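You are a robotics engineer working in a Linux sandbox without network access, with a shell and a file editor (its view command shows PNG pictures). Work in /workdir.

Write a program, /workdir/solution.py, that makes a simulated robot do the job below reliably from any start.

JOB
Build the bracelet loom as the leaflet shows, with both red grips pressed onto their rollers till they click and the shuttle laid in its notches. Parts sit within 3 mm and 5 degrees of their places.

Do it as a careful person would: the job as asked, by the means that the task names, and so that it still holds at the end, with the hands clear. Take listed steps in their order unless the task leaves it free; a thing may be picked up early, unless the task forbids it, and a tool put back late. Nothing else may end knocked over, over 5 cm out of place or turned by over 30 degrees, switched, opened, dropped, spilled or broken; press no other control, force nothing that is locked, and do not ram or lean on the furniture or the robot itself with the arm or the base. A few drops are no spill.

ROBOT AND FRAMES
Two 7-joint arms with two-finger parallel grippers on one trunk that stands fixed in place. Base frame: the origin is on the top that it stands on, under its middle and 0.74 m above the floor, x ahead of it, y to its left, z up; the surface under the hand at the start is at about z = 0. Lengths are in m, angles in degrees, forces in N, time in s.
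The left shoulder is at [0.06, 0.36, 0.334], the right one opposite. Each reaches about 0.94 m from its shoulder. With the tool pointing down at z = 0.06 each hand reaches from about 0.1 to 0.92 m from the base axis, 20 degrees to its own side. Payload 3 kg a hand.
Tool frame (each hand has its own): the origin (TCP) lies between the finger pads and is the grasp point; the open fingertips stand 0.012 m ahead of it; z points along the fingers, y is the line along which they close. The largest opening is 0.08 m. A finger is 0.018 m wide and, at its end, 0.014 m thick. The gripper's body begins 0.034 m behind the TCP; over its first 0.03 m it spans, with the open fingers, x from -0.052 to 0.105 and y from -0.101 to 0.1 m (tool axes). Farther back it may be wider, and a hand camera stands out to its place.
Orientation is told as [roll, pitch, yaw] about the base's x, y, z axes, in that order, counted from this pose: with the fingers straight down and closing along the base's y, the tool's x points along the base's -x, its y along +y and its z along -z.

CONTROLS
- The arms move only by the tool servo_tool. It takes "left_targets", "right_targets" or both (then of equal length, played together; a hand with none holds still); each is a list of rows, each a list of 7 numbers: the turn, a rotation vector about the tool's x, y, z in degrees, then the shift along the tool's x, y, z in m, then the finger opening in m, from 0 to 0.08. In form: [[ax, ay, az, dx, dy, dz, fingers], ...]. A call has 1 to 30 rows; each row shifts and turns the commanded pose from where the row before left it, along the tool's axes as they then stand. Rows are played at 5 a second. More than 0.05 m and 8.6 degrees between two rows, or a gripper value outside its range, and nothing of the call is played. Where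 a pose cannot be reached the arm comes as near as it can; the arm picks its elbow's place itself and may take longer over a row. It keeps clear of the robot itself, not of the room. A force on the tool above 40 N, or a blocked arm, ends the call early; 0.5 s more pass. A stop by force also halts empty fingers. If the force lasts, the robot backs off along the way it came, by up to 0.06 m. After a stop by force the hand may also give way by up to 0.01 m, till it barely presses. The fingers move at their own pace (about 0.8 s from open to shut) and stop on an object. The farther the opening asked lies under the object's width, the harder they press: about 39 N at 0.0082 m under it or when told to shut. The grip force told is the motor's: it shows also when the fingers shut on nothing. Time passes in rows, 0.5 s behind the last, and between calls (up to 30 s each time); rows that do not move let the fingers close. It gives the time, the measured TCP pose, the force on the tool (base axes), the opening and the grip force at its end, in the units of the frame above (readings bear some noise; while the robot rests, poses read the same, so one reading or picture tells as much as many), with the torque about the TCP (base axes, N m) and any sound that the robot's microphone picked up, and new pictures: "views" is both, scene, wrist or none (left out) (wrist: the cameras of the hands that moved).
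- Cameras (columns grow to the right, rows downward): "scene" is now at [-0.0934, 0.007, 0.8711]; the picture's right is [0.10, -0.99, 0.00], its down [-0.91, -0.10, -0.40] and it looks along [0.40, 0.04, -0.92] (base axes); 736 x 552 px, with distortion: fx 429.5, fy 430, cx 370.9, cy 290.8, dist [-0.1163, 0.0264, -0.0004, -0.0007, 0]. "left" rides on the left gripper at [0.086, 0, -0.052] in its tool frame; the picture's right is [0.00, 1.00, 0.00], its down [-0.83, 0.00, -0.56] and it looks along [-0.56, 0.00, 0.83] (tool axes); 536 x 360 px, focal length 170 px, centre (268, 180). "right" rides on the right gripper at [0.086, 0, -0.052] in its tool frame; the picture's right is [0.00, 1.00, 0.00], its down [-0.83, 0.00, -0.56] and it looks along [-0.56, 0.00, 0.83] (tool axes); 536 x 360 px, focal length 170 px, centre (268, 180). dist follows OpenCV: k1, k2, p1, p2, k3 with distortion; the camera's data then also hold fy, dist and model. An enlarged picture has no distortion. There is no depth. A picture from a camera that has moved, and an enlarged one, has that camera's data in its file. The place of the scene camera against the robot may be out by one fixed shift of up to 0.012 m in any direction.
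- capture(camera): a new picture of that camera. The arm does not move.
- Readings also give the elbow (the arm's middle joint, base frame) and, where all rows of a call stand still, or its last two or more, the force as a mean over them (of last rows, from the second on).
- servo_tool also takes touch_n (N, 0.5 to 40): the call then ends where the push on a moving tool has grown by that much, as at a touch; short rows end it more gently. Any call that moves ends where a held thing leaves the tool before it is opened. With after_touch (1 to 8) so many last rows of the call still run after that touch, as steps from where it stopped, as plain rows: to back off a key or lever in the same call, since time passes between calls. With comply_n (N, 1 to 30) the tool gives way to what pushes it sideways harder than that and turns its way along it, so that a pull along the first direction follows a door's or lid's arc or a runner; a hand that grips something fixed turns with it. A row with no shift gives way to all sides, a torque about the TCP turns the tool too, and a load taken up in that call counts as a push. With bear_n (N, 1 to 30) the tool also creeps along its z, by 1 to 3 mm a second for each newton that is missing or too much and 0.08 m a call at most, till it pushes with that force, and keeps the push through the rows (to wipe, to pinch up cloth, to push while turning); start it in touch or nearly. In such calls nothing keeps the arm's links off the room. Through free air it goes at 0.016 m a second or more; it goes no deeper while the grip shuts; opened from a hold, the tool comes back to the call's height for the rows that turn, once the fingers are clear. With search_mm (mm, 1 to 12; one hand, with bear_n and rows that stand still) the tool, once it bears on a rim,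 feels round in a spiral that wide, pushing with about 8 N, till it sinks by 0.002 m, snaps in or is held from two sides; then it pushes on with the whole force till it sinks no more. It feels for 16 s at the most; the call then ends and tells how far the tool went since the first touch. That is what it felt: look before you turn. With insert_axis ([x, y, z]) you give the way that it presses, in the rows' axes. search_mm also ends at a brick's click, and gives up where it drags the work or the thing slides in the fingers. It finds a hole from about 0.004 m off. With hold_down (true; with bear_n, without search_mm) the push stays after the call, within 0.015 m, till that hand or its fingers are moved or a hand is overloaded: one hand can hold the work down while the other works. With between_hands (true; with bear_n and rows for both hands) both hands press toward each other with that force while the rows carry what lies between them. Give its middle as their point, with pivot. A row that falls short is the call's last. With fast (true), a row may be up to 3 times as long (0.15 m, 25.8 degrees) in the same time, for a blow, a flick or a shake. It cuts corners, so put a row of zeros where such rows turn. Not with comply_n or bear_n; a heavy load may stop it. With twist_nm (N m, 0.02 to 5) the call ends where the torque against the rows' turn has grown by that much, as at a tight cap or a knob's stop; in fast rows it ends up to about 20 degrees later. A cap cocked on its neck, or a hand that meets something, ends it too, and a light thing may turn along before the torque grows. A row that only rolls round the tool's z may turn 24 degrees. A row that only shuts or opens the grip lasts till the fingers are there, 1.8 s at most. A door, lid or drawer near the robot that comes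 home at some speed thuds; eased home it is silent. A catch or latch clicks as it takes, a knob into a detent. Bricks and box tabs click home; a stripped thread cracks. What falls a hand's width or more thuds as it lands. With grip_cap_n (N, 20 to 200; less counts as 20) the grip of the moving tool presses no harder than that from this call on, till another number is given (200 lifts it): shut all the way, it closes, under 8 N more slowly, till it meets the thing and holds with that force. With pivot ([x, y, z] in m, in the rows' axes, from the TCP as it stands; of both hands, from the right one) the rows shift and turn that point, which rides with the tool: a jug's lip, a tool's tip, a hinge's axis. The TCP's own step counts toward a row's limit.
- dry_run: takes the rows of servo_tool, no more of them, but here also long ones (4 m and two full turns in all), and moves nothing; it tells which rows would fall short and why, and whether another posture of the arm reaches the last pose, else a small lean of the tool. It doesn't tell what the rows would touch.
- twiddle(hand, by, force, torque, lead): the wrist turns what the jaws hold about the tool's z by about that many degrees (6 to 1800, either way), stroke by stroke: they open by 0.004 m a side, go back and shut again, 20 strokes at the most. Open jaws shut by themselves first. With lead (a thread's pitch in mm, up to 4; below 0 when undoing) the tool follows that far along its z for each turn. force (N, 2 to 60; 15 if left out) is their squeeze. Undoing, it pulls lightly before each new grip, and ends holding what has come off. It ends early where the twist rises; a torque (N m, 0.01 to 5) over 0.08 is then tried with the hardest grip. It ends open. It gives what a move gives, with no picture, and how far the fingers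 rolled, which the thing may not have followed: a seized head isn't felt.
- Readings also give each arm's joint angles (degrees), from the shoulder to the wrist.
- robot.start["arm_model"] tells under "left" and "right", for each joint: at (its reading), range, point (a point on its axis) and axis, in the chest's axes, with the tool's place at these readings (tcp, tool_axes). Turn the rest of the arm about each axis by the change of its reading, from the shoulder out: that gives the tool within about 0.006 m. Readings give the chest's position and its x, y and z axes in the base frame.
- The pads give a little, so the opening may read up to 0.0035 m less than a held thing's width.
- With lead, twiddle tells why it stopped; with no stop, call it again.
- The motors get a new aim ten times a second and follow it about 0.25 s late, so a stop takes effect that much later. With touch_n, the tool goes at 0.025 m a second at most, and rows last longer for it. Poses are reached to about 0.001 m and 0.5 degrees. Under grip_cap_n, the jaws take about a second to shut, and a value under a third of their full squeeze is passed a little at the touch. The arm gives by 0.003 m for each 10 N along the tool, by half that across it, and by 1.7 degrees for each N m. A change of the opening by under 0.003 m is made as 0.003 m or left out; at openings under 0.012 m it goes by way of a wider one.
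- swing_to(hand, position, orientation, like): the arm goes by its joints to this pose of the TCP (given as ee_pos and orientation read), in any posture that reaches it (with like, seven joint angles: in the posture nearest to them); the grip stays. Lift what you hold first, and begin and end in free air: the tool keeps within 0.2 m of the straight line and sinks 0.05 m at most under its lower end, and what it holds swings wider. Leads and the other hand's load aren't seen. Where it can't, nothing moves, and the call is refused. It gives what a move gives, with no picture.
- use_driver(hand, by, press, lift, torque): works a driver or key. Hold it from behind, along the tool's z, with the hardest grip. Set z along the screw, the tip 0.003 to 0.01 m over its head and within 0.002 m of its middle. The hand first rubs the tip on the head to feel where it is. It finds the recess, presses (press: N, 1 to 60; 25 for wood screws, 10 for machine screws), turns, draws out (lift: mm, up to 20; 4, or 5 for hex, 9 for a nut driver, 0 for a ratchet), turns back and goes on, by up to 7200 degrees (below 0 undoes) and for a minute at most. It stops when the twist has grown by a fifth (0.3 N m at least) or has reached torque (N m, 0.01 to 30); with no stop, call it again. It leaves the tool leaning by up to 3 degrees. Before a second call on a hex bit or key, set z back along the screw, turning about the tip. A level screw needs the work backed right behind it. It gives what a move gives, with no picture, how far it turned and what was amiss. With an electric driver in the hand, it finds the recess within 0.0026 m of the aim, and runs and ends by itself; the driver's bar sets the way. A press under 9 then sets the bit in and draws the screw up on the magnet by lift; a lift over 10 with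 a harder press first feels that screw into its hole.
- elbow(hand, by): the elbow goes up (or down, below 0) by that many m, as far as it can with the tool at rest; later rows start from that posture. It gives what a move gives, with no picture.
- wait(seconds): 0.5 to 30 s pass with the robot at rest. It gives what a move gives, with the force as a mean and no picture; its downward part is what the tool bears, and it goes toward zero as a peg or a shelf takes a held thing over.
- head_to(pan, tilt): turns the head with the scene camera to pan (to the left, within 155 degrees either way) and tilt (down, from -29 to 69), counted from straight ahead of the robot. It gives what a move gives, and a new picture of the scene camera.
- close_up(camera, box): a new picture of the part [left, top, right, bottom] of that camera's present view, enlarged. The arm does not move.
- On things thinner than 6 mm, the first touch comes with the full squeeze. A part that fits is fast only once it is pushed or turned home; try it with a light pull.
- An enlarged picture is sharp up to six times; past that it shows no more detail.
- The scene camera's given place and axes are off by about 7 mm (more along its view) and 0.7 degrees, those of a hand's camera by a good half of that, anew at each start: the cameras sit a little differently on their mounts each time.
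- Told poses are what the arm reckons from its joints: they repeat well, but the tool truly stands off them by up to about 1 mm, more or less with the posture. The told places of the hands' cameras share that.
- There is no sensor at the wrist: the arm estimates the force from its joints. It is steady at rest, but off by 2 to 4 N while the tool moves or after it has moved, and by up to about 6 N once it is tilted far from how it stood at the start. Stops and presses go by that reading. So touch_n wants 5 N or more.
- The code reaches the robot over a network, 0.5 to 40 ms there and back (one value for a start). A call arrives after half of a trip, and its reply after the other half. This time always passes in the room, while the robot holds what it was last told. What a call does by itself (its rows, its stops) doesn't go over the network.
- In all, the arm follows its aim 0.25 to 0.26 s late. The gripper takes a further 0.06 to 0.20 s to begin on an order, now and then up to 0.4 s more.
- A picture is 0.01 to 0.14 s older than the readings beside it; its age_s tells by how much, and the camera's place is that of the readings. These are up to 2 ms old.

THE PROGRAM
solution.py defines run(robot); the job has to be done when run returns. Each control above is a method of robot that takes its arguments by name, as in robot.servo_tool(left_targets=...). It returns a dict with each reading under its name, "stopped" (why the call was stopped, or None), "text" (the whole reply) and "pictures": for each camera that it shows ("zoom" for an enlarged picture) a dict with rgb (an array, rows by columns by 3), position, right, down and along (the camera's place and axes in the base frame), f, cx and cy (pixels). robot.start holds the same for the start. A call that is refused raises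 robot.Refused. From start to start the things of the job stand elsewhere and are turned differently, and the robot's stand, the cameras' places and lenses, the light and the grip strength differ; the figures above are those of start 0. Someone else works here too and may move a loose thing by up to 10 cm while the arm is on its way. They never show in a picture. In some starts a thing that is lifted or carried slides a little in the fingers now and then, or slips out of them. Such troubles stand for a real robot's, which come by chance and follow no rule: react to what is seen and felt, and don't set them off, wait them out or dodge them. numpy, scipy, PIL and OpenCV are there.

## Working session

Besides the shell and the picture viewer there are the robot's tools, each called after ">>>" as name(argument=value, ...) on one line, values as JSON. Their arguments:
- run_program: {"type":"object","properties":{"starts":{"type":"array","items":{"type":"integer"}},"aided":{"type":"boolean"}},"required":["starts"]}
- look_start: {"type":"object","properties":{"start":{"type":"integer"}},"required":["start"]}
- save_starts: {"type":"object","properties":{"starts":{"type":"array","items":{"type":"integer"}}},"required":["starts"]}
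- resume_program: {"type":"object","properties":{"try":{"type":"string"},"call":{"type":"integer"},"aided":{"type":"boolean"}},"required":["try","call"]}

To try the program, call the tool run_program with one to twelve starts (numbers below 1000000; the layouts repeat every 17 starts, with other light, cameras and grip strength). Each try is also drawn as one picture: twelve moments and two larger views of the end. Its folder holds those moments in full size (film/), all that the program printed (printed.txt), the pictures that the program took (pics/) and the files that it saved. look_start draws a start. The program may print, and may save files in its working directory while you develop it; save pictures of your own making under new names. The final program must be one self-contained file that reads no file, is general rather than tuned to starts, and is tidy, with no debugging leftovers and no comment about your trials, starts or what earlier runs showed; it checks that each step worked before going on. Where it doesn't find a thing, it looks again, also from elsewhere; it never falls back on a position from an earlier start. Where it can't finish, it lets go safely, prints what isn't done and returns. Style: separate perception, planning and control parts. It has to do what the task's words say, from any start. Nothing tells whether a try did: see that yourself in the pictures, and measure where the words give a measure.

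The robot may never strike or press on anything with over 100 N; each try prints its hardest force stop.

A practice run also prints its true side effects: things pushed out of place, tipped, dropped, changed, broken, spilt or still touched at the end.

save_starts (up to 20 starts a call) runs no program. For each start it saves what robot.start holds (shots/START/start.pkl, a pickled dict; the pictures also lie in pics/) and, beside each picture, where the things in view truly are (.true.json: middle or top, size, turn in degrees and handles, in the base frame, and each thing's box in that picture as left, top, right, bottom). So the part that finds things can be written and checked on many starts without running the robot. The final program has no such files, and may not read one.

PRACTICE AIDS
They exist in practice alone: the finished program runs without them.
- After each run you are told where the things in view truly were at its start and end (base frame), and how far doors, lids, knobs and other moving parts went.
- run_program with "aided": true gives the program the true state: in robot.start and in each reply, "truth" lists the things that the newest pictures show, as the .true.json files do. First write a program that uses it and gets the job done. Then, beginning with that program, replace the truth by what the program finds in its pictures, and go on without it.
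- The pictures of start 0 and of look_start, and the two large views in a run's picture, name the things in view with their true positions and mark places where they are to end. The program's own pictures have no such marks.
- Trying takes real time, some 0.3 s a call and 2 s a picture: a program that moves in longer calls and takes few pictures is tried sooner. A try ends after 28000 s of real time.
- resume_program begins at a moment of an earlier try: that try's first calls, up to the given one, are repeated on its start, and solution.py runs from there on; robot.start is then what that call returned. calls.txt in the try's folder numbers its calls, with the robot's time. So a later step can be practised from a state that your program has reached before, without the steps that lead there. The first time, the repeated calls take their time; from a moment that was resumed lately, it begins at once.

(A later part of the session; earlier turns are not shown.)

>>> run_program(starts=[123,128,129,130,131,132,133,134,135], aided=true)

```text
start 123: the program ran to its end; ended at 1426 s after 887 calls; force stops 1, the hardest at 40 N; side effects: none; picture: runs/045_start123/film.png
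truly, at the start (base frame, m): loom base middle [0.212, -0.138, 0.011], turned -173.0 degrees; loom side middle [0.341, 0.204, 0.04], turned -90.0 degrees; warp roller middle [0.38, -0.419, 0.013], turned -95.0 degrees; warp comb middle [0.33, -0.312, 0.022], turned -96.0 degrees; loom side middle [0.406, 0.204, 0.04], turned -90.0 degrees; warp roller middle [0.31, -0.503, 0.013], turned -123.0 degrees; warp comb middle [0.379, -0.317, 0.022], turned -96.0 degrees; heddle middle [0.434, -0.324, 0.042], turned -96.0 degrees; shuttle middle [0.159, 0.071, 0.009], turned -119.0 degrees; roller grip middle [0.398, -0.086, 0.011], turned 97.0 degrees; roller grip middle [0.24, -0.291, 0.011], turned -142.0 degrees; leaflet middle [0.58, -0.026, 0.133], turned -89.0 degrees; parts rest middle [0.382, -0.318, 0.009], turned -96.0 degrees; parts rest middle [0.374, 0.204, 0.014], turned -90.0 degrees
truly, at the end (base frame, m): loom base middle [0.272, -0.099, 0.011], turned -141.0 degrees; loom side middle [0.243, -0.064, 0.044], turned -141.0 degrees; warp roller middle [0.348, -0.027, 0.057], turned -140.0 degrees; warp comb middle [0.33, -0.312, 0.022], turned -96.0 degrees; loom side middle [0.301, -0.134, 0.044], turned -141.0 degrees; warp roller middle [0.196, -0.171, 0.057], turned 39.0 degrees; warp comb middle [0.379, -0.317, 0.022], turned -96.0 degrees; heddle middle [0.434, -0.324, 0.042], turned -96.0 degrees; shuttle middle [0.159, 0.071, 0.009], turned -119.0 degrees; roller grip middle [0.312, 0.017, 0.057], turned -140.0 degrees; roller grip middle [0.106, -0.074, 0.011], turned -19.0 degrees; parts rest middle [0.382, -0.318, 0.009], turned -96.0 degrees
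Not done: the right grip is not fitted; the left comb is not

start 128: the program ran to its end; ended at 1504 s after 704 calls; force stops 0; side effects: none; picture: runs/045_start128/film.png
truly, at the start (base frame, m): loom base middle [0.21, -0.017, 0.011], turned 53.0 degrees; loom side middle [0.245, 0.312, 0.04], turned -87.0 degrees; warp roller middle [0.251, -0.38, 0.013], turned -89.0 degrees; warp comb middle [0.293, -0.26, 0.022], turned -72.0 degrees; loom side middle [0.31, 0.315, 0.04], turned -87.0 degrees; warp roller middle [0.439, -0.362, 0.013], turned -71.0 degrees; warp comb middle [0.341, -0.245, 0.022], turned -72.0 degrees; heddle middle [0.393, -0.228, 0.042], turned -72.0 degrees; shuttle middle [0.149, 0.237, 0.009], turned 76.0 degrees; roller grip middle [0.165, -0.301, 0.011], turned 163.0 degrees; roller grip middle [0.361, -0.499, 0.011], turned -10.0 degrees; leaflet middle [0.55, -0.037, 0.133], turned -91.0 degrees; parts rest middle [0.343, -0.244, 0.009], turned -72.0 degrees
truly, at the end (base frame, m): loom base middle [0.245, -0.036, 0.011], turned 54.0 degrees; loom side middle [0.209, -0.009, 0.044], turned 53.0 degrees; warp roller middle [0.189, -0.125, 0.057], turned 53.0 degrees; warp comb middle [0.284, 0.016, 0.074], turned -37.0 degrees; loom side middle [0.282, -0.063, 0.044], turned 54.0 degrees; warp roller middle [0.313, 0.044, 0.057], turned 53.0 degrees; warp comb middle [0.207, -0.089, 0.074], turned 143.0 degrees; heddle middle [0.235, -0.05, 0.066], turned -37.0 degrees; shuttle middle [0.076, 0.195, 0.009], turned 75.0 degrees; roller grip middle [0.359, 0.01, 0.057], turned -127.0 degrees; roller grip middle [0.235, -0.159, 0.057], turned 53.0 degrees; parts rest middle [0.277, 0.314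, 0.014], turned -87.0 degrees
Not done: the shuttle is not fitted

start 129: the program ran to its end; ended at 909 s after 647 calls; force stops 0; side effects: none; picture: runs/045_start129/film.png
truly, at the start (base frame, m): loom base middle [0.222, -0.03, 0.011], turned 19.0 degrees; loom side middle [0.352, 0.233, 0.04], turned -98.0 degrees; warp roller middle [0.239, -0.307, 0.013], turned -96.0 degrees; warp comb middle [0.424, -0.225, 0.022], turned -116.0 degrees; loom side middle [0.416, 0.225, 0.04], turned -98.0 degrees; warp roller middle [0.272, -0.406, 0.013], turned -112.0 degrees; warp comb middle [0.469, -0.247, 0.022], turned -116.0 degrees; heddle middle [0.518, -0.271, 0.042], turned -116.0 degrees; shuttle middle [0.251, 0.308, 0.009], turned -102.0 degrees; roller grip middle [0.436, -0.087, 0.011], turned 58.0 degrees; roller grip middle [0.36, -0.553, 0.011], turned -114.0 degrees; leaflet middle [0.613, 0.066, 0.133], turned -92.0 degrees; parts rest middle [0.471, -0.248, 0.009], turned -116.0 degrees; parts rest middle [0.384, 0.229, 0.014], turned -98.0 degrees
truly, at the end (base frame, m): loom base middle [0.263, -0.044, 0.011], turned 41.0 degrees; loom side middle [0.234, -0.01, 0.044], turned 41.0 degrees; warp roller middle [0.19, -0.119, 0.057], turned 41.0 degrees; warp comb middle [0.215, -0.087, 0.074], turned 131.0 degrees; loom side middle [0.293, -0.078, 0.044], turned 41.0 degrees; warp roller middle [0.347, 0.02, 0.057], turned 41.0 degrees; warp comb middle [0.312, -0.001, 0.074], turned -49.0 degrees; heddle middle [0.25, -0.056, 0.066], turned -49.0 degrees; shuttle middle [0.282, -0.027, 0.074], turned 131.0 degrees; roller grip middle [0.227, -0.161, 0.057], turned -139.0 degrees; roller grip middle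 [0.384, -0.023, 0.057], turned 41.0 degrees
The loom is built.

start 130: the program ran to its end; ended at 765 s after 554 calls; force stops 0; side effects: none; picture: runs/045_start130/film.png
truly, at the start (base frame, m): loom base middle [0.325, 0.01, 0.011], turned 144.0 degrees; loom side middle [0.367, 0.366, 0.04], turned -102.0 degrees; warp roller middle [0.372, -0.325, 0.013], turned -99.0 degrees; warp comb middle [0.33, -0.218, 0.022], turned -91.0 degrees; loom side middle [0.431, 0.353, 0.04], turned -102.0 degrees; warp roller middle [0.32, -0.431, 0.013], turned -124.0 degrees; warp comb middle [0.38, -0.219, 0.022], turned -91.0 degrees; heddle middle [0.435, -0.22, 0.042], turned -91.0 degrees; shuttle middle [0.315, 0.183, 0.009], turned -4.0 degrees; roller grip middle [0.227, -0.326, 0.011], turned -165.0 degrees; roller grip middle [0.24, -0.199, 0.011], turned -48.0 degrees; parts rest middle [0.383, -0.219, 0.009], turned -91.0 degrees; leaflet middle [0.609, -0.055, 0.133], turned -91.0 degrees; parts rest middle [0.399, 0.36, 0.014], turned -102.0 degrees
truly, at the end (base frame, m): loom base middle [0.325, 0.01, 0.011], turned 144.0 degrees; loom side middle [0.298, -0.027, 0.044], turned -36.0 degrees; warp roller middle [0.406, -0.058, 0.057], turned -36.0 degrees; warp comb middle [0.272, 0.047, 0.074], turned -126.0 degrees; loom side middle [0.352, 0.046, 0.044], turned -36.0 degrees; warp roller middle [0.236, 0.065, 0.057], turned -36.0 degrees; warp comb middle [0.377, -0.028, 0.074], turned -126.0 degrees; heddle middle [0.311, 0.02, 0.066], turned 54.0 degrees; shuttle middle [0.345, -0.005, 0.074], turned 54.0 degrees; roller grip middle [0.372, -0.104, 0.057], turned -36.0 degrees; roller grip middle [0.203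, 0.019, 0.057], turned 144.0 degrees; parts rest middle [0.399, 0.36, 0.014], turned -102.0 degrees
The loom is built.

start 131: the program ran to its end; ended at 1062 s after 692 calls; force stops 0; side effects: none; picture: runs/045_start131/film.png
truly, at the start (base frame, m): loom base middle [0.201, -0.113, 0.011], turned -179.0 degrees; loom side middle [0.378, 0.152, 0.04], turned -87.0 degrees; warp roller middle [0.446, -0.524, 0.013], turned -76.0 degrees; warp comb middle [0.248, -0.436, 0.022], turned -71.0 degrees; loom side middle [0.442, 0.156, 0.04], turned -87.0 degrees; warp roller middle [0.293, -0.61, 0.013], turned -97.0 degrees; warp comb middle [0.296, -0.42, 0.022], turned -71.0 degrees; heddle middle [0.348, -0.402, 0.042], turned -71.0 degrees; shuttle middle [0.25, 0.267, 0.009], turned -16.0 degrees; roller grip middle [0.206, -0.251, 0.011], turned 71.0 degrees; roller grip middle [0.406, -0.156, 0.011], turned -34.0 degrees; leaflet middle [0.617, -0.134, 0.133], turned -86.0 degrees; parts rest middle [0.41, 0.154, 0.014], turned -87.0 degrees; parts rest middle [0.298, -0.419, 0.009], turned -71.0 degrees
truly, at the end (base frame, m): loom base middle [0.238, -0.118, 0.011], turned -159.0 degrees; loom side middle [0.253, -0.16, 0.044], turned -160.0 degrees; warp roller middle [0.137, -0.147, 0.057], turned -160.0 degrees; warp comb middle [0.299, -0.095, 0.074], turned 110.0 degrees; loom side middle [0.222, -0.075, 0.044], turned -159.0 degrees; warp roller middle [0.334, -0.074, 0.057], turned -160.0 degrees; warp comb middle [0.177, -0.14, 0.074], turned -70.0 degrees; heddle middle [0.255, -0.112, 0.066], turned 110.0 degrees; shuttle middle [0.214, -0.126, 0.074], turned 110.0 degrees; roller grip middle [0.314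, -0.02, 0.057], turned 20.0 degrees; roller grip middle [0.118, -0.094, 0.057], turned 20.0 degrees; parts rest middle [0.298, -0.419, 0.009], turned -71.0 degrees
The loom is built.

start 132: the program ran to its end; ended at 864 s after 611 calls; force stops 0; side effects: none; picture: runs/045_start132/film.png
truly, at the start (base frame, m): loom base middle [0.367, -0.028, 0.011], turned -125.0 degrees; loom side middle [0.346, 0.294, 0.04], turned -66.0 degrees; warp roller middle [0.363, -0.382, 0.013], turned -86.0 degrees; warp comb middle [0.306, -0.279, 0.022], turned -91.0 degrees; loom side middle [0.405, 0.321, 0.04], turned -66.0 degrees; warp roller middle [0.327, -0.532, 0.013], turned -100.0 degrees; warp comb middle [0.356, -0.28, 0.022], turned -91.0 degrees; heddle middle [0.411, -0.281, 0.042], turned -91.0 degrees; shuttle middle [0.087, 0.109, 0.009], turned -110.0 degrees; roller grip middle [0.157, -0.167, 0.011], turned -28.0 degrees; leaflet middle [0.617, -0.006, 0.133], turned -91.0 degrees; parts rest middle [0.358, -0.28, 0.009], turned -91.0 degrees
truly, at the end (base frame, m): loom base middle [0.367, -0.028, 0.011], turned -125.0 degrees; loom side middle [0.404, -0.053, 0.044], turned -125.0 degrees; warp roller middle [0.421, 0.063, 0.057], turned -125.0 degrees; warp comb middle [0.404, 0.026, 0.074], turned -35.0 degrees; loom side middle [0.33, -0.002, 0.044], turned -125.0 degrees; warp roller middle [0.301, -0.109, 0.057], turned -125.0 degrees; warp comb middle [0.329, -0.081, 0.074], turned -35.0 degrees; heddle middle [0.377, -0.013, 0.066], turned -35.0 degrees; shuttle middle [0.353, -0.048, 0.074], turned 145.0 degrees; roller grip middle [0.254, -0.077, 0.057], turned -125.0 degrees; roller grip middle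 [0.374, 0.095, 0.057], turned -125.0 degrees; parts rest middle [0.376, 0.307, 0.014], turned -65.0 degrees; parts rest middle [0.358, -0.28, 0.009], turned -91.0 degrees
The loom is built.

start 133: the program ran to its end; ended at 1069 s after 704 calls; force stops 0; side effects: none; picture: runs/045_start133/film.png
truly, at the start (base frame, m): loom base middle [0.293, 0.056, 0.011], turned -89.0 degrees; loom side middle [0.275, 0.373, 0.04], turned -62.0 degrees; warp roller middle [0.317, -0.324, 0.013], turned -76.0 degrees; warp comb middle [0.265, -0.189, 0.022], turned -95.0 degrees; loom side middle [0.332, 0.403, 0.04], turned -62.0 degrees; warp roller middle [0.425, -0.384, 0.013], turned -93.0 degrees; warp comb middle [0.315, -0.194, 0.022], turned -95.0 degrees; heddle middle [0.37, -0.199, 0.042], turned -95.0 degrees; shuttle middle [0.098, 0.115, 0.009], turned -54.0 degrees; roller grip middle [0.404, -0.093, 0.011], turned 97.0 degrees; roller grip middle [0.21, -0.282, 0.011], turned -46.0 degrees; leaflet middle [0.554, 0.065, 0.133], turned -94.0 degrees; parts rest middle [0.318, -0.194, 0.009], turned -95.0 degrees; parts rest middle [0.303, 0.388, 0.014], turned -62.0 degrees
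truly, at the end (base frame, m): loom base middle [0.293, 0.056, 0.011], turned -89.0 degrees; loom side middle [0.249, 0.055, 0.044], turned 91.0 degrees; warp roller middle [0.303, -0.049, 0.057], turned 91.0 degrees; warp comb middle [0.295, -0.01, 0.074], turned 1.0 degrees; loom side middle [0.339, 0.057, 0.044], turned 91.0 degrees; warp roller middle [0.299, 0.161, 0.057], turned 91.0 degrees; warp comb middle [0.293, 0.12, 0.074], turned -179.0 degrees; heddle middle [0.294, 0.038, 0.066], turned 1.0 degrees; shuttle middle [0.294, 0.08, 0.074], turned 1.0 degrees; roller grip middle [0.359, -0.048, 0.057], turned 91.0 degrees; roller grip middle [0.355, 0.162, 0.057], turned 91.0 degrees; parts rest middle [0.303, 0.388, 0.014], turned -62.0 degrees
The loom is built.

start 134: the program ran to its end; ended at 739 s after 537 calls; force stops 0; side effects: none; picture: runs/045_start134/film.png
truly, at the start (base frame, m): loom base middle [0.288, -0.049, 0.011], turned -15.0 degrees; loom side middle [0.36, 0.303, 0.04], turned -80.0 degrees; warp roller middle [0.484, -0.389, 0.013], turned -68.0 degrees; warp comb middle [0.381, -0.264, 0.022], turned -90.0 degrees; loom side middle [0.424, 0.314, 0.04], turned -80.0 degrees; warp roller middle [0.299, -0.515, 0.013], turned -98.0 degrees; warp comb middle [0.431, -0.264, 0.022], turned -90.0 degrees; heddle middle [0.486, -0.264, 0.042], turned -90.0 degrees; shuttle middle [0.261, 0.224, 0.009], turned -108.0 degrees; roller grip middle [0.208, -0.275, 0.011], turned 77.0 degrees; roller grip middle [0.286, -0.253, 0.011], turned -47.0 degrees; parts rest middle [0.434, -0.264, 0.009], turned -90.0 degrees; leaflet middle [0.622, -0.036, 0.133], turned -90.0 degrees; parts rest middle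 [0.392, 0.308, 0.014], turned -80.0 degrees
truly, at the end (base frame, m): loom base middle [0.288, -0.049, 0.011], turned -15.0 degrees; loom side middle [0.3, -0.006, 0.044], turned 165.0 degrees; warp roller middle [0.189, -0.014, 0.057], turned 165.0 degrees; warp comb middle [0.351, -0.066, 0.074], turned -105.0 degrees; loom side middle [0.277, -0.093, 0.044], turned 165.0 degrees; warp roller middle [0.391, -0.069, 0.057], turned 165.0 degrees; warp comb middle [0.225, -0.032, 0.074], turned -105.0 degrees; heddle middle [0.306, -0.054, 0.066], turned 75.0 degrees; shuttle middle [0.265, -0.043, 0.074], turned -105.0 degrees; roller grip middle [0.203, 0.04, 0.057], turned -15.0 degrees; roller grip middle [0.406, -0.015, 0.057], turned 165.0 degrees; parts rest middle [0.392, 0.308, 0.014], turned -80.0 degrees; parts rest middle [0.434, -0.264, 0.009], turned -90.0 degrees
The loom is built.

start 135: the program ran to its end; ended at 859 s after 579 calls; force stops 0; side effects: none; picture: runs/045_start135/film.png
truly, at the start (base frame, m): loom base middle [0.374, 0.054, 0.011], turned -65.0 degrees; loom side middle [0.402, 0.383, 0.04], turned -67.0 degrees; warp roller middle [0.276, -0.326, 0.013], turned -87.0 degrees; warp comb middle [0.328, -0.181, 0.022], turned -95.0 degrees; loom side middle [0.462, 0.408, 0.04], turned -67.0 degrees; warp roller middle [0.265, -0.398, 0.013], turned -75.0 degrees; warp comb middle [0.378, -0.186, 0.022], turned -95.0 degrees; heddle middle [0.433, -0.19, 0.042], turned -95.0 degrees; shuttle middle [0.304, 0.406, 0.009], turned 94.0 degrees; roller grip middle [0.24, -0.222, 0.011], turned -26.0 degrees; roller grip middle [0.186, 0.059, 0.011], turned 147.0 degrees; leaflet middle [0.61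, 0.019, 0.133], turned -91.0 degrees; parts rest middle [0.381, -0.186, 0.009], turned -95.0 degrees; parts rest middle [0.432, 0.396, 0.014], turned -67.0 degrees
truly, at the end (base frame, m): loom base middle [0.374, 0.054, 0.011], turned -65.0 degrees; loom side middle [0.333, 0.036, 0.044], turned -65.0 degrees; warp roller middle [0.411, -0.044, 0.057], turned -66.0 degrees; warp comb middle [0.347, 0.114, 0.074], turned -155.0 degrees; loom side middle [0.415, 0.073, 0.044], turned -65.0 degrees; warp roller middle [0.323, 0.147, 0.057], turned -65.0 degrees; warp comb middle [0.401, -0.004, 0.074], turned -156.0 degrees; heddle middle [0.367, 0.071, 0.066], turned -155.0 degrees; shuttle middle [0.384, 0.032, 0.074], turned 24.0 degrees; roller grip middle [0.271, 0.123, 0.057], turned -65.0 degrees; roller grip middle [0.359, -0.067, 0.057], turned -66.0 degrees; parts rest middle [0.433, 0.396, 0.014], turned -68.0 degrees
The loom is built.
```

```bash
cd /workdir && cat brief.sh ctx.sh && cat runs/045_start123/printed.txt | grep -v '^\[' | head -40; echo; cat runs/045_start128/printed.txt | head -40
```

```text
#!/bin/bash
# brief.sh runs...: one paragraph per run
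for R in "$@"; do echo "## $R $(grep -oE '^  #[0-9]+ t[0-9]+' $R/log.txt | tail -1) $(grep CHECKPOINT $R/log.txt | tail -1)"; grep -E "^(=====|SETBACK|SLID|gone|EXAMINE|searched|HUNTED|TESTDROP|deliver.*(None|stage))|left the tool" $R/log.txt | grep -vE "SETBACK (test drop|.*left the tool)" | sed -E 's/===== //; s/.*(#[0-9]+) .*left the tool.*/DROP\1/; s/ lean 0//; s/ +/ /g; s/(searched [-0-9.]+).*/\1/; s/^(HUNTED [^[]*)\[[^]]*\] \[[^]]*\] (TRUEMISS )?/\1/; s/^(TESTDROP).*/\1/; s/SETBACK the/!/; s/SETBACK/!/; s/deliver [a-z]+ [a-z]+ \(([0-9.]+), .lean., None.*/handover \1/; s/deliver [a-z]+ [a-z]+ \(([0-9.]+).*stage.*/stage/; s/deliver .* None/letgo/; s/left/L/g; s/right/R/g' | cut -c1-${W:-80} | uniq -c | sed -E 's/^ +1 //; s/^ +([0-9]+) /\1x /' | tr '\n' ';'; echo; done
#!/bin/bash
# ctx.sh run pattern before after [nth]
X=${X-"|^  #[0-9]+ t.* g [-0-9.]+ (dq[0-9]+)? *$"}
grep -vE "^found|^squeeze|INSPECT.*scene|^awk|^track (side|roller|comb|heddle)|^scene loom|scene$|^CHECK$X" runs/$1/log.txt | sed -E 's/np.float64//g; s/array//g; s/ +/ /g; s/\[ /[/g; s/, / /g; s/ \]/]/g' > /tmp/ctx.txt
n=$(grep -nE "$2" /tmp/ctx.txt | sed -n "${5:-1}p" | cut -d: -f1); sed -n "$((n-$3)),$((n+$4))p" /tmp/ctx.txt | cut -c1-${W:-200}
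Not done: the right grip is not fitted; the left comb is not

Not done: the shuttle is not fitted
```

```bash
cd /workdir && W=110 ./brief.sh runs/045_start123 runs/045_start128
```

```text
## runs/045_start123   #885 t1395 CHECKPOINT 886 cpu 466
clear grip L True;stage;back side L 0.3;front side L 1.0 lean 15;4x slide;L roller R 1.1;R roller R 9.5 lean 15;stage;R roller L 2.1 lean 15;R grip L 0.8;EXAMINE R grip 0.84 [ -0.55 0.42 -18.14 21.59 -4.73 2.38];! R grip is not in its seat ;L grip R 4.0 lean 22;SLID;squeeze L grip 0.9;R grip L 21.4;stage;R grip L 9.8 lean 55;stage;R grip L 0.8;EXAMINE R grip 0.07 [-0.82 0.16 -0.06 -4.14 -0.17 0.15];! R grip is not in its seat ;HUNTED grip 4 0.87 [ 0.5 -0.2 0.5] z0.011 tilt180;drag grip L 0.7 [68. 74. 0.];HUNTED grip 4 0.81 [ 0.1 -0.3 0.5] z0.011 tilt180;R grip L 19.6;stage;R grip L 9.5 lean 55;stage;R grip L 0.8;EXAMINE R grip 0.53 [-26.51 6.31 -41.43 12.33 30.63 10.33];! R grip is not in its seat ;R grip L 8.3 lean 13;! grip has been moved ;drag grip L 0.9 [36. 93. 0.];HUNTED grip 4 0.84 [-0.3 0. 0.5] z0.011 tilt180;R grip R 13.1 lean 55;stage;R grip L 0.8;EXAMINE R grip 0.08 [-0.76 0.21 -0.05 -4.75 -0.17 0.07];! R grip is not in its seat ;HUNTED grip 4 0.87 [ 0. -0.2 0.5] z0.011 tilt180;! part that is due cannot be got at ;
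## runs/045_start128   #704 t1504 CHECKPOINT 696 cpu 1495
clear grip L True;stage;front side R 0.6;back side R 3.3 lean 15;slide;R roller R 2.3;L roller L 3.9 lean 15;R grip L 0.4;squeeze R grip 1.1;L grip R 6.5 lean 55;SLID;squeeze L grip 2.6;R comb L 2.2;L comb L 2.6;heddle R 0.3;shuttle R 10.8 lean 15;! shuttle is not where it was ;HUNTED shuttle 0 0.74 [-0.4 -0.6 0.4] z0.009 tilt0;drag shuttle R 3.1 [ 74. -67. 0.];HUNTED shuttle 0 0.8 [ 0.5 -0.3 -1.6] z0.009 tilt0;drag shuttle R 3.3 [ 73. -68. 0.];HUNTED shuttle 0 0.81 [ 0.2 -0.7 0.4] z0.009 tilt0;drag shuttle R 3.2 [ 74. -67. 0.];HUNTED shuttle 0 0.75 [-0.3 -1.1 0.4] z0.009 tilt0;shuttle L 19.1 lean 15;! arms have no clear way ;shuttle L 22.1 lean 15;! arms have no clear way ;shuttle L 25.1 lean 15;! arms have no clear way ;drag shuttle R 3.5 [ 75. -66. 0.];HUNTED shuttle 2 0.76 [0. 0.1 0.4] z0.009 tilt0;drag shuttle R 3.8 [ 73. -68. 0.];HUNTED shuttle 2 0.79 [-0.5 -0.3 0.4] z0.009 tilt0;drag shuttle R 4.1 [ 71. -71. 0.];HUNTED shuttle 2 0.79 [0. 0.1 0.4] z0.009 tilt0;drag shuttle R 5.4 [ 69. -72. 0.];HUNTED shuttle 2 0.79 [-0.5 -0.5 0.4] z0.009 tilt0;drag shuttle R 4.8 [ 72. -70. 0.];
```

```bash
cd /workdir && X="" W=190 ./ctx.sh 045_start123 "===== right grip" 2 60 1
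```

```text
 #350 t523.6 swing_to right 0 [0.419 -0.4363 0.4135] [0.2 0.1 32.9] F [1.9 -1.6 0.4] M [-0.05 0.19 -0.03] g 0.0796 dq1 
scene seats 0.92 0.94 0.85 0.7
===== right grip left 0.8 lean 0
 #353 t534.2 servo_tool left 2 [0.4182 0.4356 0.4134] [0.1 -0.2 -33.1] F [-0.7 -1.2 0.3] M [0.18 -0.03 -0.09] g 0.0554 
 #354 t537.8 swing_to left 0 [0.4797 0.4467 0.0863] [0.0 0.0 90.2] F [-1.1 -0.3 1.0] M [0.05 -0.02 -0.03] g 0.0554 dq0 
 #356 view 126 left
confirm grip 0.9 [-0.62 -0.35 0. 0. 0. -0.18]
 #357 t540.2 servo_tool left 4 [0.4794 0.447 0.0511] [0.0 0.0 89.7] F [-1.0 -0.8 1.6] M [0.22 -0.15 0.12] g 0.0554 
 #358 view 127 left
confirm grip 0.92 [0.04 -0.19 0. 0. 0. 0.7]
 #359 t541.4 servo_tool left 3 [0.4794 0.4471 0.0495] [0.0 0.0 90.5] F [-0.9 -0.6 1.1] M [0.22 -0.09 0.15] g 0.0554 
 #360 t543.2 servo_tool left 2 {'touch_n': 7} [0.4795 0.4473 0.0161] [0.0 0.0 90.6] F [-0.6 -1.1 1.3] M [0.12 -0.08 0.15] g 0.0554 
 #361 t544.3 servo_tool left 3 [0.4795 0.4472 0.0163] [0.0 0.0 90.5] F [-0.8 -1.0 1.3] M [0.12 -0.1 0.16] g 0.0554 
 #362 t545.6 servo_tool left 2 [0.4795 0.4472 0.0163] [0.0 0.0 90.5] F [-0.8 -1.1 1.5] M [0.14 -0.12 0.15] g 0.0323 
 #363 t546.5 servo_tool left 2 [0.4795 0.4472 0.0163] [0.0 0.0 90.5] F [-0.6 -1.2 1.5] M [0.14 -0.1 0.15] g 0.0323 
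 #364 t547.8 servo_tool left 1 {'touch_n': 14} [0.4794 0.4468 0.0361] [0.1 0.0 90.5] F [-0.5 -0.9 0.1] M [0.14 -0.07 -0.12] g 0.0323 
 #365 t549.3 servo_tool left 5 [0.4792 0.4466 0.0855] [0.1 0.1 90.5] F [0.0 0.2 -1.1] M [-0.01 -0.12 -0.17] g 0.0323 
 #366 view 128 left
track grip (0.82 ([0.33 0.3  -0.36 -0.01 0.01 0.03])) (0.82 ([0.89 0.28 -0.91 -0.01 -1.5  0.04])) (0.82 ([0.85 0.27 -0.88 -0.01 -1.47 0.04]))
deliver grip left (0.5 'lean' 0 '')
 #367 t554.6 swing_to left 0 [0.271 0.1224 0.1503] [-6.3 2.5 -103.8] F [0.5 -0.6 1.3] M [0.19 0.08 0.05] g 0.0323 dq2 
 #368 t557.3 swing_to left 0 [0.1311 -0.0936 0.1271] [0.0 0.0 129.4] F [-0.6 0.2 0.3] M [0.06 0.05 -0.06] g 0.0323 dq0 
 #369 t560.7 swing_to right 0 [0.3476 -0.0494 0.2402] [0.0 -35.1 -164.9] F [0.3 -4.6 -0.7] M [0.41 0.17 -0.36] g 0.0796 dq1 
 #371 view 129 left
 #372 view 130 right
loom 0.85 base [0.4 0.58 -0.34 -0. -0.01 -0.05] play [-0. 0.03 -1.51 0.03 0.05 -0.07]
track grip (0.87 ([-0.13 0.27 -0.03 -0.  -0.05 0.02]))
 #373 t565.6 servo_tool left 3 {'touch_n': 10.5} [0.1314 -0.0942 0.0565] [0.0 0.0 129.5] F [-1.2 0.3 1.3] M [0.03 -0.04 0.09] g 0.0323 
 #374 t566.7 servo_tool left 3 [0.1315 -0.0941 0.0566] [-0.1 0.0 129.5] F [-0.9 0.3 1.2] M [0.04 -0.01 0.09] g 0.0323 
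 #375 view 131 left
 #376 view 132 right
loom 0.86 base [0.01 -0.1 -0.32 0.01 -0.01 0.06] play [-0. 0.03 -1.51 0.03 0.05 -0.07]
track grip (0.83 ([-0.29 0.24 0.11 -0.01 -0.09 0.05])) (0.84 ([-0.27 0.24 0.05 -0.02 -0.48 0.07])) (0.84 ([-0.27 0.23 0.05 -0.02 -0.47 0.07]))
 #377 t568.4 servo_tool left 1 {'touch_n': 10.5} [0.137 -0.1009 0.0562] [-0.1 -0.1 129.5] F [-1.0 0.9 -0.1] M [-0.06 0.04 -0.03] g 0.0323 
 #378 t569.5 servo_tool left 3 [0.137 -0.101 0.0563] [-0.1 0.0 129.5] F [-0.8 0.8 -0.1] M [-0.06 0.07 -0.03] g 0.0323 
 #379 view 133 left
 #380 view 134 right
loom 0.84 base [-0.15 -0.06 -0.44 0.01 -0.02 0.03] play [-0. 0.03 -1.51 0.03 0.05 -0.07]
track grip (0.74 ([-0.16 0.33 -0.06 -0.  0.01 0.02])) (0.74 ([-0.19 0.37 -0.05 -0.01 0.1  0.03])) (0.75 ([0.22 0.25 1.18 -0.01 5.69 0.02]))
 #381 t571.6 servo_tool left 3 [0.1378 -0.101 0.0562] [-0.1 0.0 129.5] F [-1.1 0.2 -0.5] M [-0.02 0.07 -0.01] g 0.0323 
 #382 t573.8 servo_tool left 8 {'touch_n': 7} [0.1486 -0.114 0.0563] [-0.1 0.0 129.5] F [-0.4 0.3 1.2] M [-0.09 -0.02 -0.17] g 0.0323 
 #383 view 135 left
 #384 view 136 right
loom 0.9 base [-0.08 0.08 -0.41 -0.01 -0.03 -0.06] play [-0. 0.03 -1.51 0.03 0.05 -0.07]
slipped [-0.181 0.056 -0.195]
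 #385 t575.6 servo_tool left 2 [0.1486 -0.114 0.0562] [-0.1 0.0 129.5] F [-0.4 0.3 1.2] M [-0.08 -0.02 -0.16] g 0.0552 
 #386 t577.1 servo_tool left 5 [0.1484 -0.1136 0.126] [0.0 0.0 129.5] F [-0.6 -1.4 0.4] M [0.08 -0.23 0.07] g 0.0552 
 #388 view 137 left
 #389 view 138 right
loom 0.77 base [0.18 -0.11 -0.31 -0. 0. 0.08] play [-0. 0.03 -1.51 0.03 0.05 -0.07]
track grip (0.12 ([-0.42 -0.13 0.25 2.25 -0.04 0.02])) (0.14 ([0.5  1.55 1.49 1.51 -0.28 -6.2])) (0.64 ([-0.37 0.11 -17.46 6.08 -19.29 9.14]))
INSPECT right grip ['left' 'right'] 0.64 [-0.37 0.11 -17.46 6.08 -19.29 9.14]
 #390 t583.0 swing_to right 0 [0.419 -0.4363 0.4136] [0.1 0.1 32.9] F [0.7 -0.4 -0.2] M [-0.04 0.08 -0.02] g 0.0796 dq1 
 #391 t584.5 swing_to left 0 [0.2029 -0.0915 0.2078] [-9.9 1.8 161.1] F [-0.7 -0.1 0.3] M [0.05 -0.04 -0.14] g 0.0552 dq2 
 #392 t586.3 swing_to left 0 [0.1697 -0.1063 0.2297] [0.2 0.0 -149.8] F [0.3 -0.7 -0.1] M [0.14 -0.01 0.07] g 0.0552 dq5 
 #394 view 139 left
 #395 t591.2 swing_to left 0 [0.1883 -0.1176 0.2271] [0.1 20.0 0.0] F [-0.6 -0.3 0.6] M [0.09 -0.19 0.05] g 0.0552 dq7 
 #397 view 140 left
 #398 t595.4 swing_to left 0 [0.4186 0.4364 0.4133] [0.0 -0.2 -32.9] F [-0.7 -1.2 -0.8] M [0.18 -0.17 -0.04] g 0.0552 dq1 
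 #399 t599.1 swing_to right 0 [0.1309 -0.084 0.2276] [0.0 20.1 119.8] F [3.0 -2.4 -1.6] M [0.07 0.1 -0.12] g 0.0796 dq1 
 #401 view 141 right
 #402 t602.6 swing_to right 0 [0.2993 -0.2163 0.3612] [0.9 10.2 74.9] F [2.4 -2.7 -1.4] M [0.08 0.21 -0.18] g 0.0796 dq1 
 #403 t604.4 swing_to right 0 [0.1837 -0.0975 0.2273] [-0.2 20.1 29.8] F [1.6 -1.8 0.4] M [0.05 0.18 -0.09] g 0.0796 dq0 
```

View /workdir/runs/045_start123/film.png

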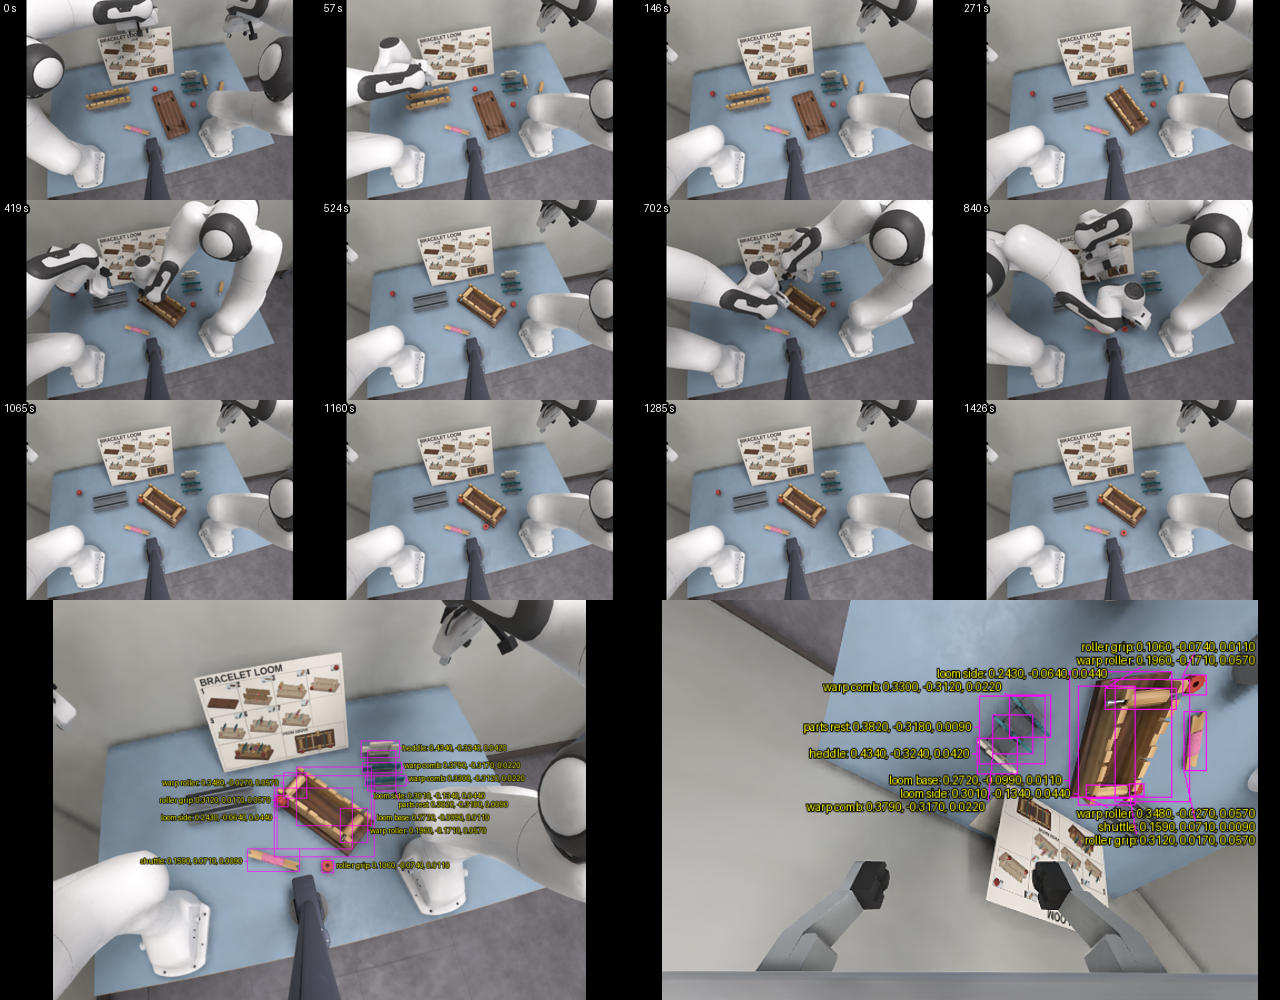

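```bash
cd /workdir && grep -E "^found" runs/045_start123/log.txt | cut -c1-150; W=170 ./ctx.sh 045_start123 "===== right roller" 2 62 1
```

```text
found shuttle 0.62 [159.24  74.31   8.6    0.     0.    61.79]
found side 0.94 [343.25 205.89  18.    -0.    -0.   -90.17]
found side 0.96 [408.13 205.46  18.    -0.    -0.   -90.16]
found roller 0.94 [ 385.16 -420.76   13.      0.      0.    174.79]
found roller 0.94 [ 313.1  -508.9    13.      0.      0.    147.03]
found grip 0.83 [397.99 -85.43   7.   -17.13  88.81  17.13]
found grip 0.84 [ 239.37 -291.95    7.    -17.62   88.74   17.62]
found comb 0.89 [ 328.92 -312.52    6.      0.      0.     83.32]
found comb 0.88 [ 378.57 -318.31    6.      0.      0.     83.33]
found heddle 0.95 [ 433.56 -324.71    6.      0.      0.     83.31]
found shuttle 0.62 [159.19  72.05   8.6    0.     0.    62.03]
found side 0.95 [341.67 203.91  18.     0.     0.   -89.96]
found side 0.96 [406.48 203.85  18.     0.     0.   -89.95]
found roller 0.94 [ 386.37 -419.38   13.      0.      0.    174.87]
found roller 0.81 [ 314.69 -507.02   13.      0.      0.    -32.77]
found grip 0.82 [397.78 -85.69   7.   -17.13  88.81  17.13]
found grip 0.83 [ 240.39 -291.5     7.    -17.7    88.73   17.7 ]
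found comb 0.89 [ 329.83 -311.85    6.      0.      0.     83.53]
found comb 0.9 [ 379.28 -317.44    6.      0.      0.     83.54]
found heddle 0.95 [ 434.01 -323.7     6.      0.      0.     83.46]
INSPECT left roller ['right' 'left'] 0.9 [-0.35 -0.27 -0.18 1.97 -0.08 0.33]
scene seats 0.95 0.93 0.84
===== right roller right 9.5 lean 15
 #284 view 107 right
confirm roller 0.78 [-0.21 0.74 0. 0. 0. -0.39]
 #286 view 108 right
confirm roller 0.78 [-0.37 -0.05 0. 0. 0. 0.06]
 #294 view 109 right
deliver roller right (7.0 'lean' 15 'stage')
 #298 view 110 right
 #301 t457.3 servo_tool right 16 {'touch_n': 7} [0.3216 0.4219 0.0159] [-0.2 15.2 -135.3] F [0.5 -2.0 0.9] M [-0.06 -0.04 0.07] g 0.0254 STOP stopped in row 14 (right han
put [0.66 0.05 0.33 0.13 0.01 0.17]
scene seats 0.95 0.92 0.88
===== right roller left 2.1 lean 15
 #312 view 113 left
confirm roller 0.75 [0.9 -0.35 0. 0. 0. -0.12]
 #314 view 114 left
confirm roller 0.79 [0.2 -0.14 0. 0. 0. 0.03]
 #322 view 115 left
deliver roller left (0.7 'lean' 15 '')
 #329 view 116 left
 #330 view 117 right
loom 0.8 base [0.22 -0.61 -0.14 -0.03 0. -0.15] play [1.69 0.63 -1.05 0.14 -0.2 0.03]
 #333 view 118 left
 #334 view 119 right
loom 0.8 base [-0.23 0.27 -0.35 -0.02 -0. 0.01] play [1.69 0.63 -1.05 0.14 -0.2 0.03]
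 #337 view 120 left
 #338 view 121 right
loom 0.8 base [0.21 -0.26 -0.1 -0.02 -0. 0.01] play [1.69 0.63 -1.05 0.14 -0.2 0.03]
 #340 t508.6 servo_tool left 20 {'touch_n': 7} [0.1906 -0.166 0.0593] [0.0 15.0 -50.5] F [-0.6 0.6 1.3] M [0.01 -0.02 0.27] g 0.0254 STOP stopped in row 20 (left hand): t
felt -0.09 [-0.65 0.04 -0.08 0.07 0.01 -0.27]
 #345 view 122 left
 #346 view 123 right
loom 0.85 base [0.2 0.11 -0.41 -0.04 -0.03 -0.05] play [1.69 0.63 -1.05 0.14 -0.2 0.03]
INSPECT right roller ['left' 'right'] 0.76 [-0.65 -0.28 -0.16 2.29 -0.16 0.22]
scene seats 0.92 0.94 0.85 0.7
===== right grip left 0.8 lean 0
 #356 view 126 left
confirm grip 0.9 [-0.62 -0.35 0. 0. 0. -0.18]
 #358 view 127 left
confirm grip 0.92 [0.04 -0.19 0. 0. 0. 0.7]
 #366 view 128 left
track grip (0.82 ([0.33 0.3  -0.36 -0.01 0.01 0.03])) (0.82 ([0.89 0.28 -0.91 -0.01 -1.5  0.04])) (0.82 ([0.85 0.27 -0.88 -0.01 -1.47 0.04]))
deliver grip left (0.5 'lean' 0 '')
 #371 view 129 left
 #372 view 130 right
loom 0.85 base [0.4 0.58 -0.34 -0. -0.01 -0.05] play [-0. 0.03 -1.51 0.03 0.05 -0.07]
track grip (0.87 ([-0.13 0.27 -0.03 -0.  -0.05 0.02]))
 #375 view 131 left
 #376 view 132 right
loom 0.86 base [0.01 -0.1 -0.32 0.01 -0.01 0.06] play [-0. 0.03 -1.51 0.03 0.05 -0.07]
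track grip (0.83 ([-0.29 0.24 0.11 -0.01 -0.09 0.05])) (0.84 ([-0.27 0.24 0.05 -0.02 -0.48 0.07])) (0.84 ([-0.27 0.23 0.05 -0.02 -0.47 0.07]))
 #379 view 133 left
 #380 view 134 right
loom 0.84 base [-0.15 -0.06 -0.44 0.01 -0.02 0.03] play [-0. 0.03 -1.51 0.03 0.05 -0.07]
track grip (0.74 ([-0.16 0.33 -0.06 -0.  0.01 0.02])) (0.74 ([-0.19 0.37 -0.05 -0.01 0.1  0.03])) (0.75 ([0.22 0.25 1.18 -0.01 5.69 0.02]))
 #383 view 135 left
 #384 view 136 right
loom 0.9 base [-0.08 0.08 -0.41 -0.01 -0.03 -0.06] play [-0. 0.03 -1.51 0.03 0.05 -0.07]
slipped [-0.181 0.056 -0.195]
 #388 view 137 left
 #389 view 138 right
loom 0.77 base [0.18 -0.11 -0.31 -0. 0. 0.08] play [-0. 0.03 -1.51 0.03 0.05 -0.07]
track grip (0.12 ([-0.42 -0.13 0.25 2.25 -0.04 0.02])) (0.14 ([0.5  1.55 1.49 1.51 -0.28 -6.2])) (0.64 ([-0.37 0.11 -17.46 6.08 -19.29 9.14]))
INSPECT right grip ['left' 'right'] 0.64 [-0.37 0.11 -17.46 6.08 -19.29 9.14]
```

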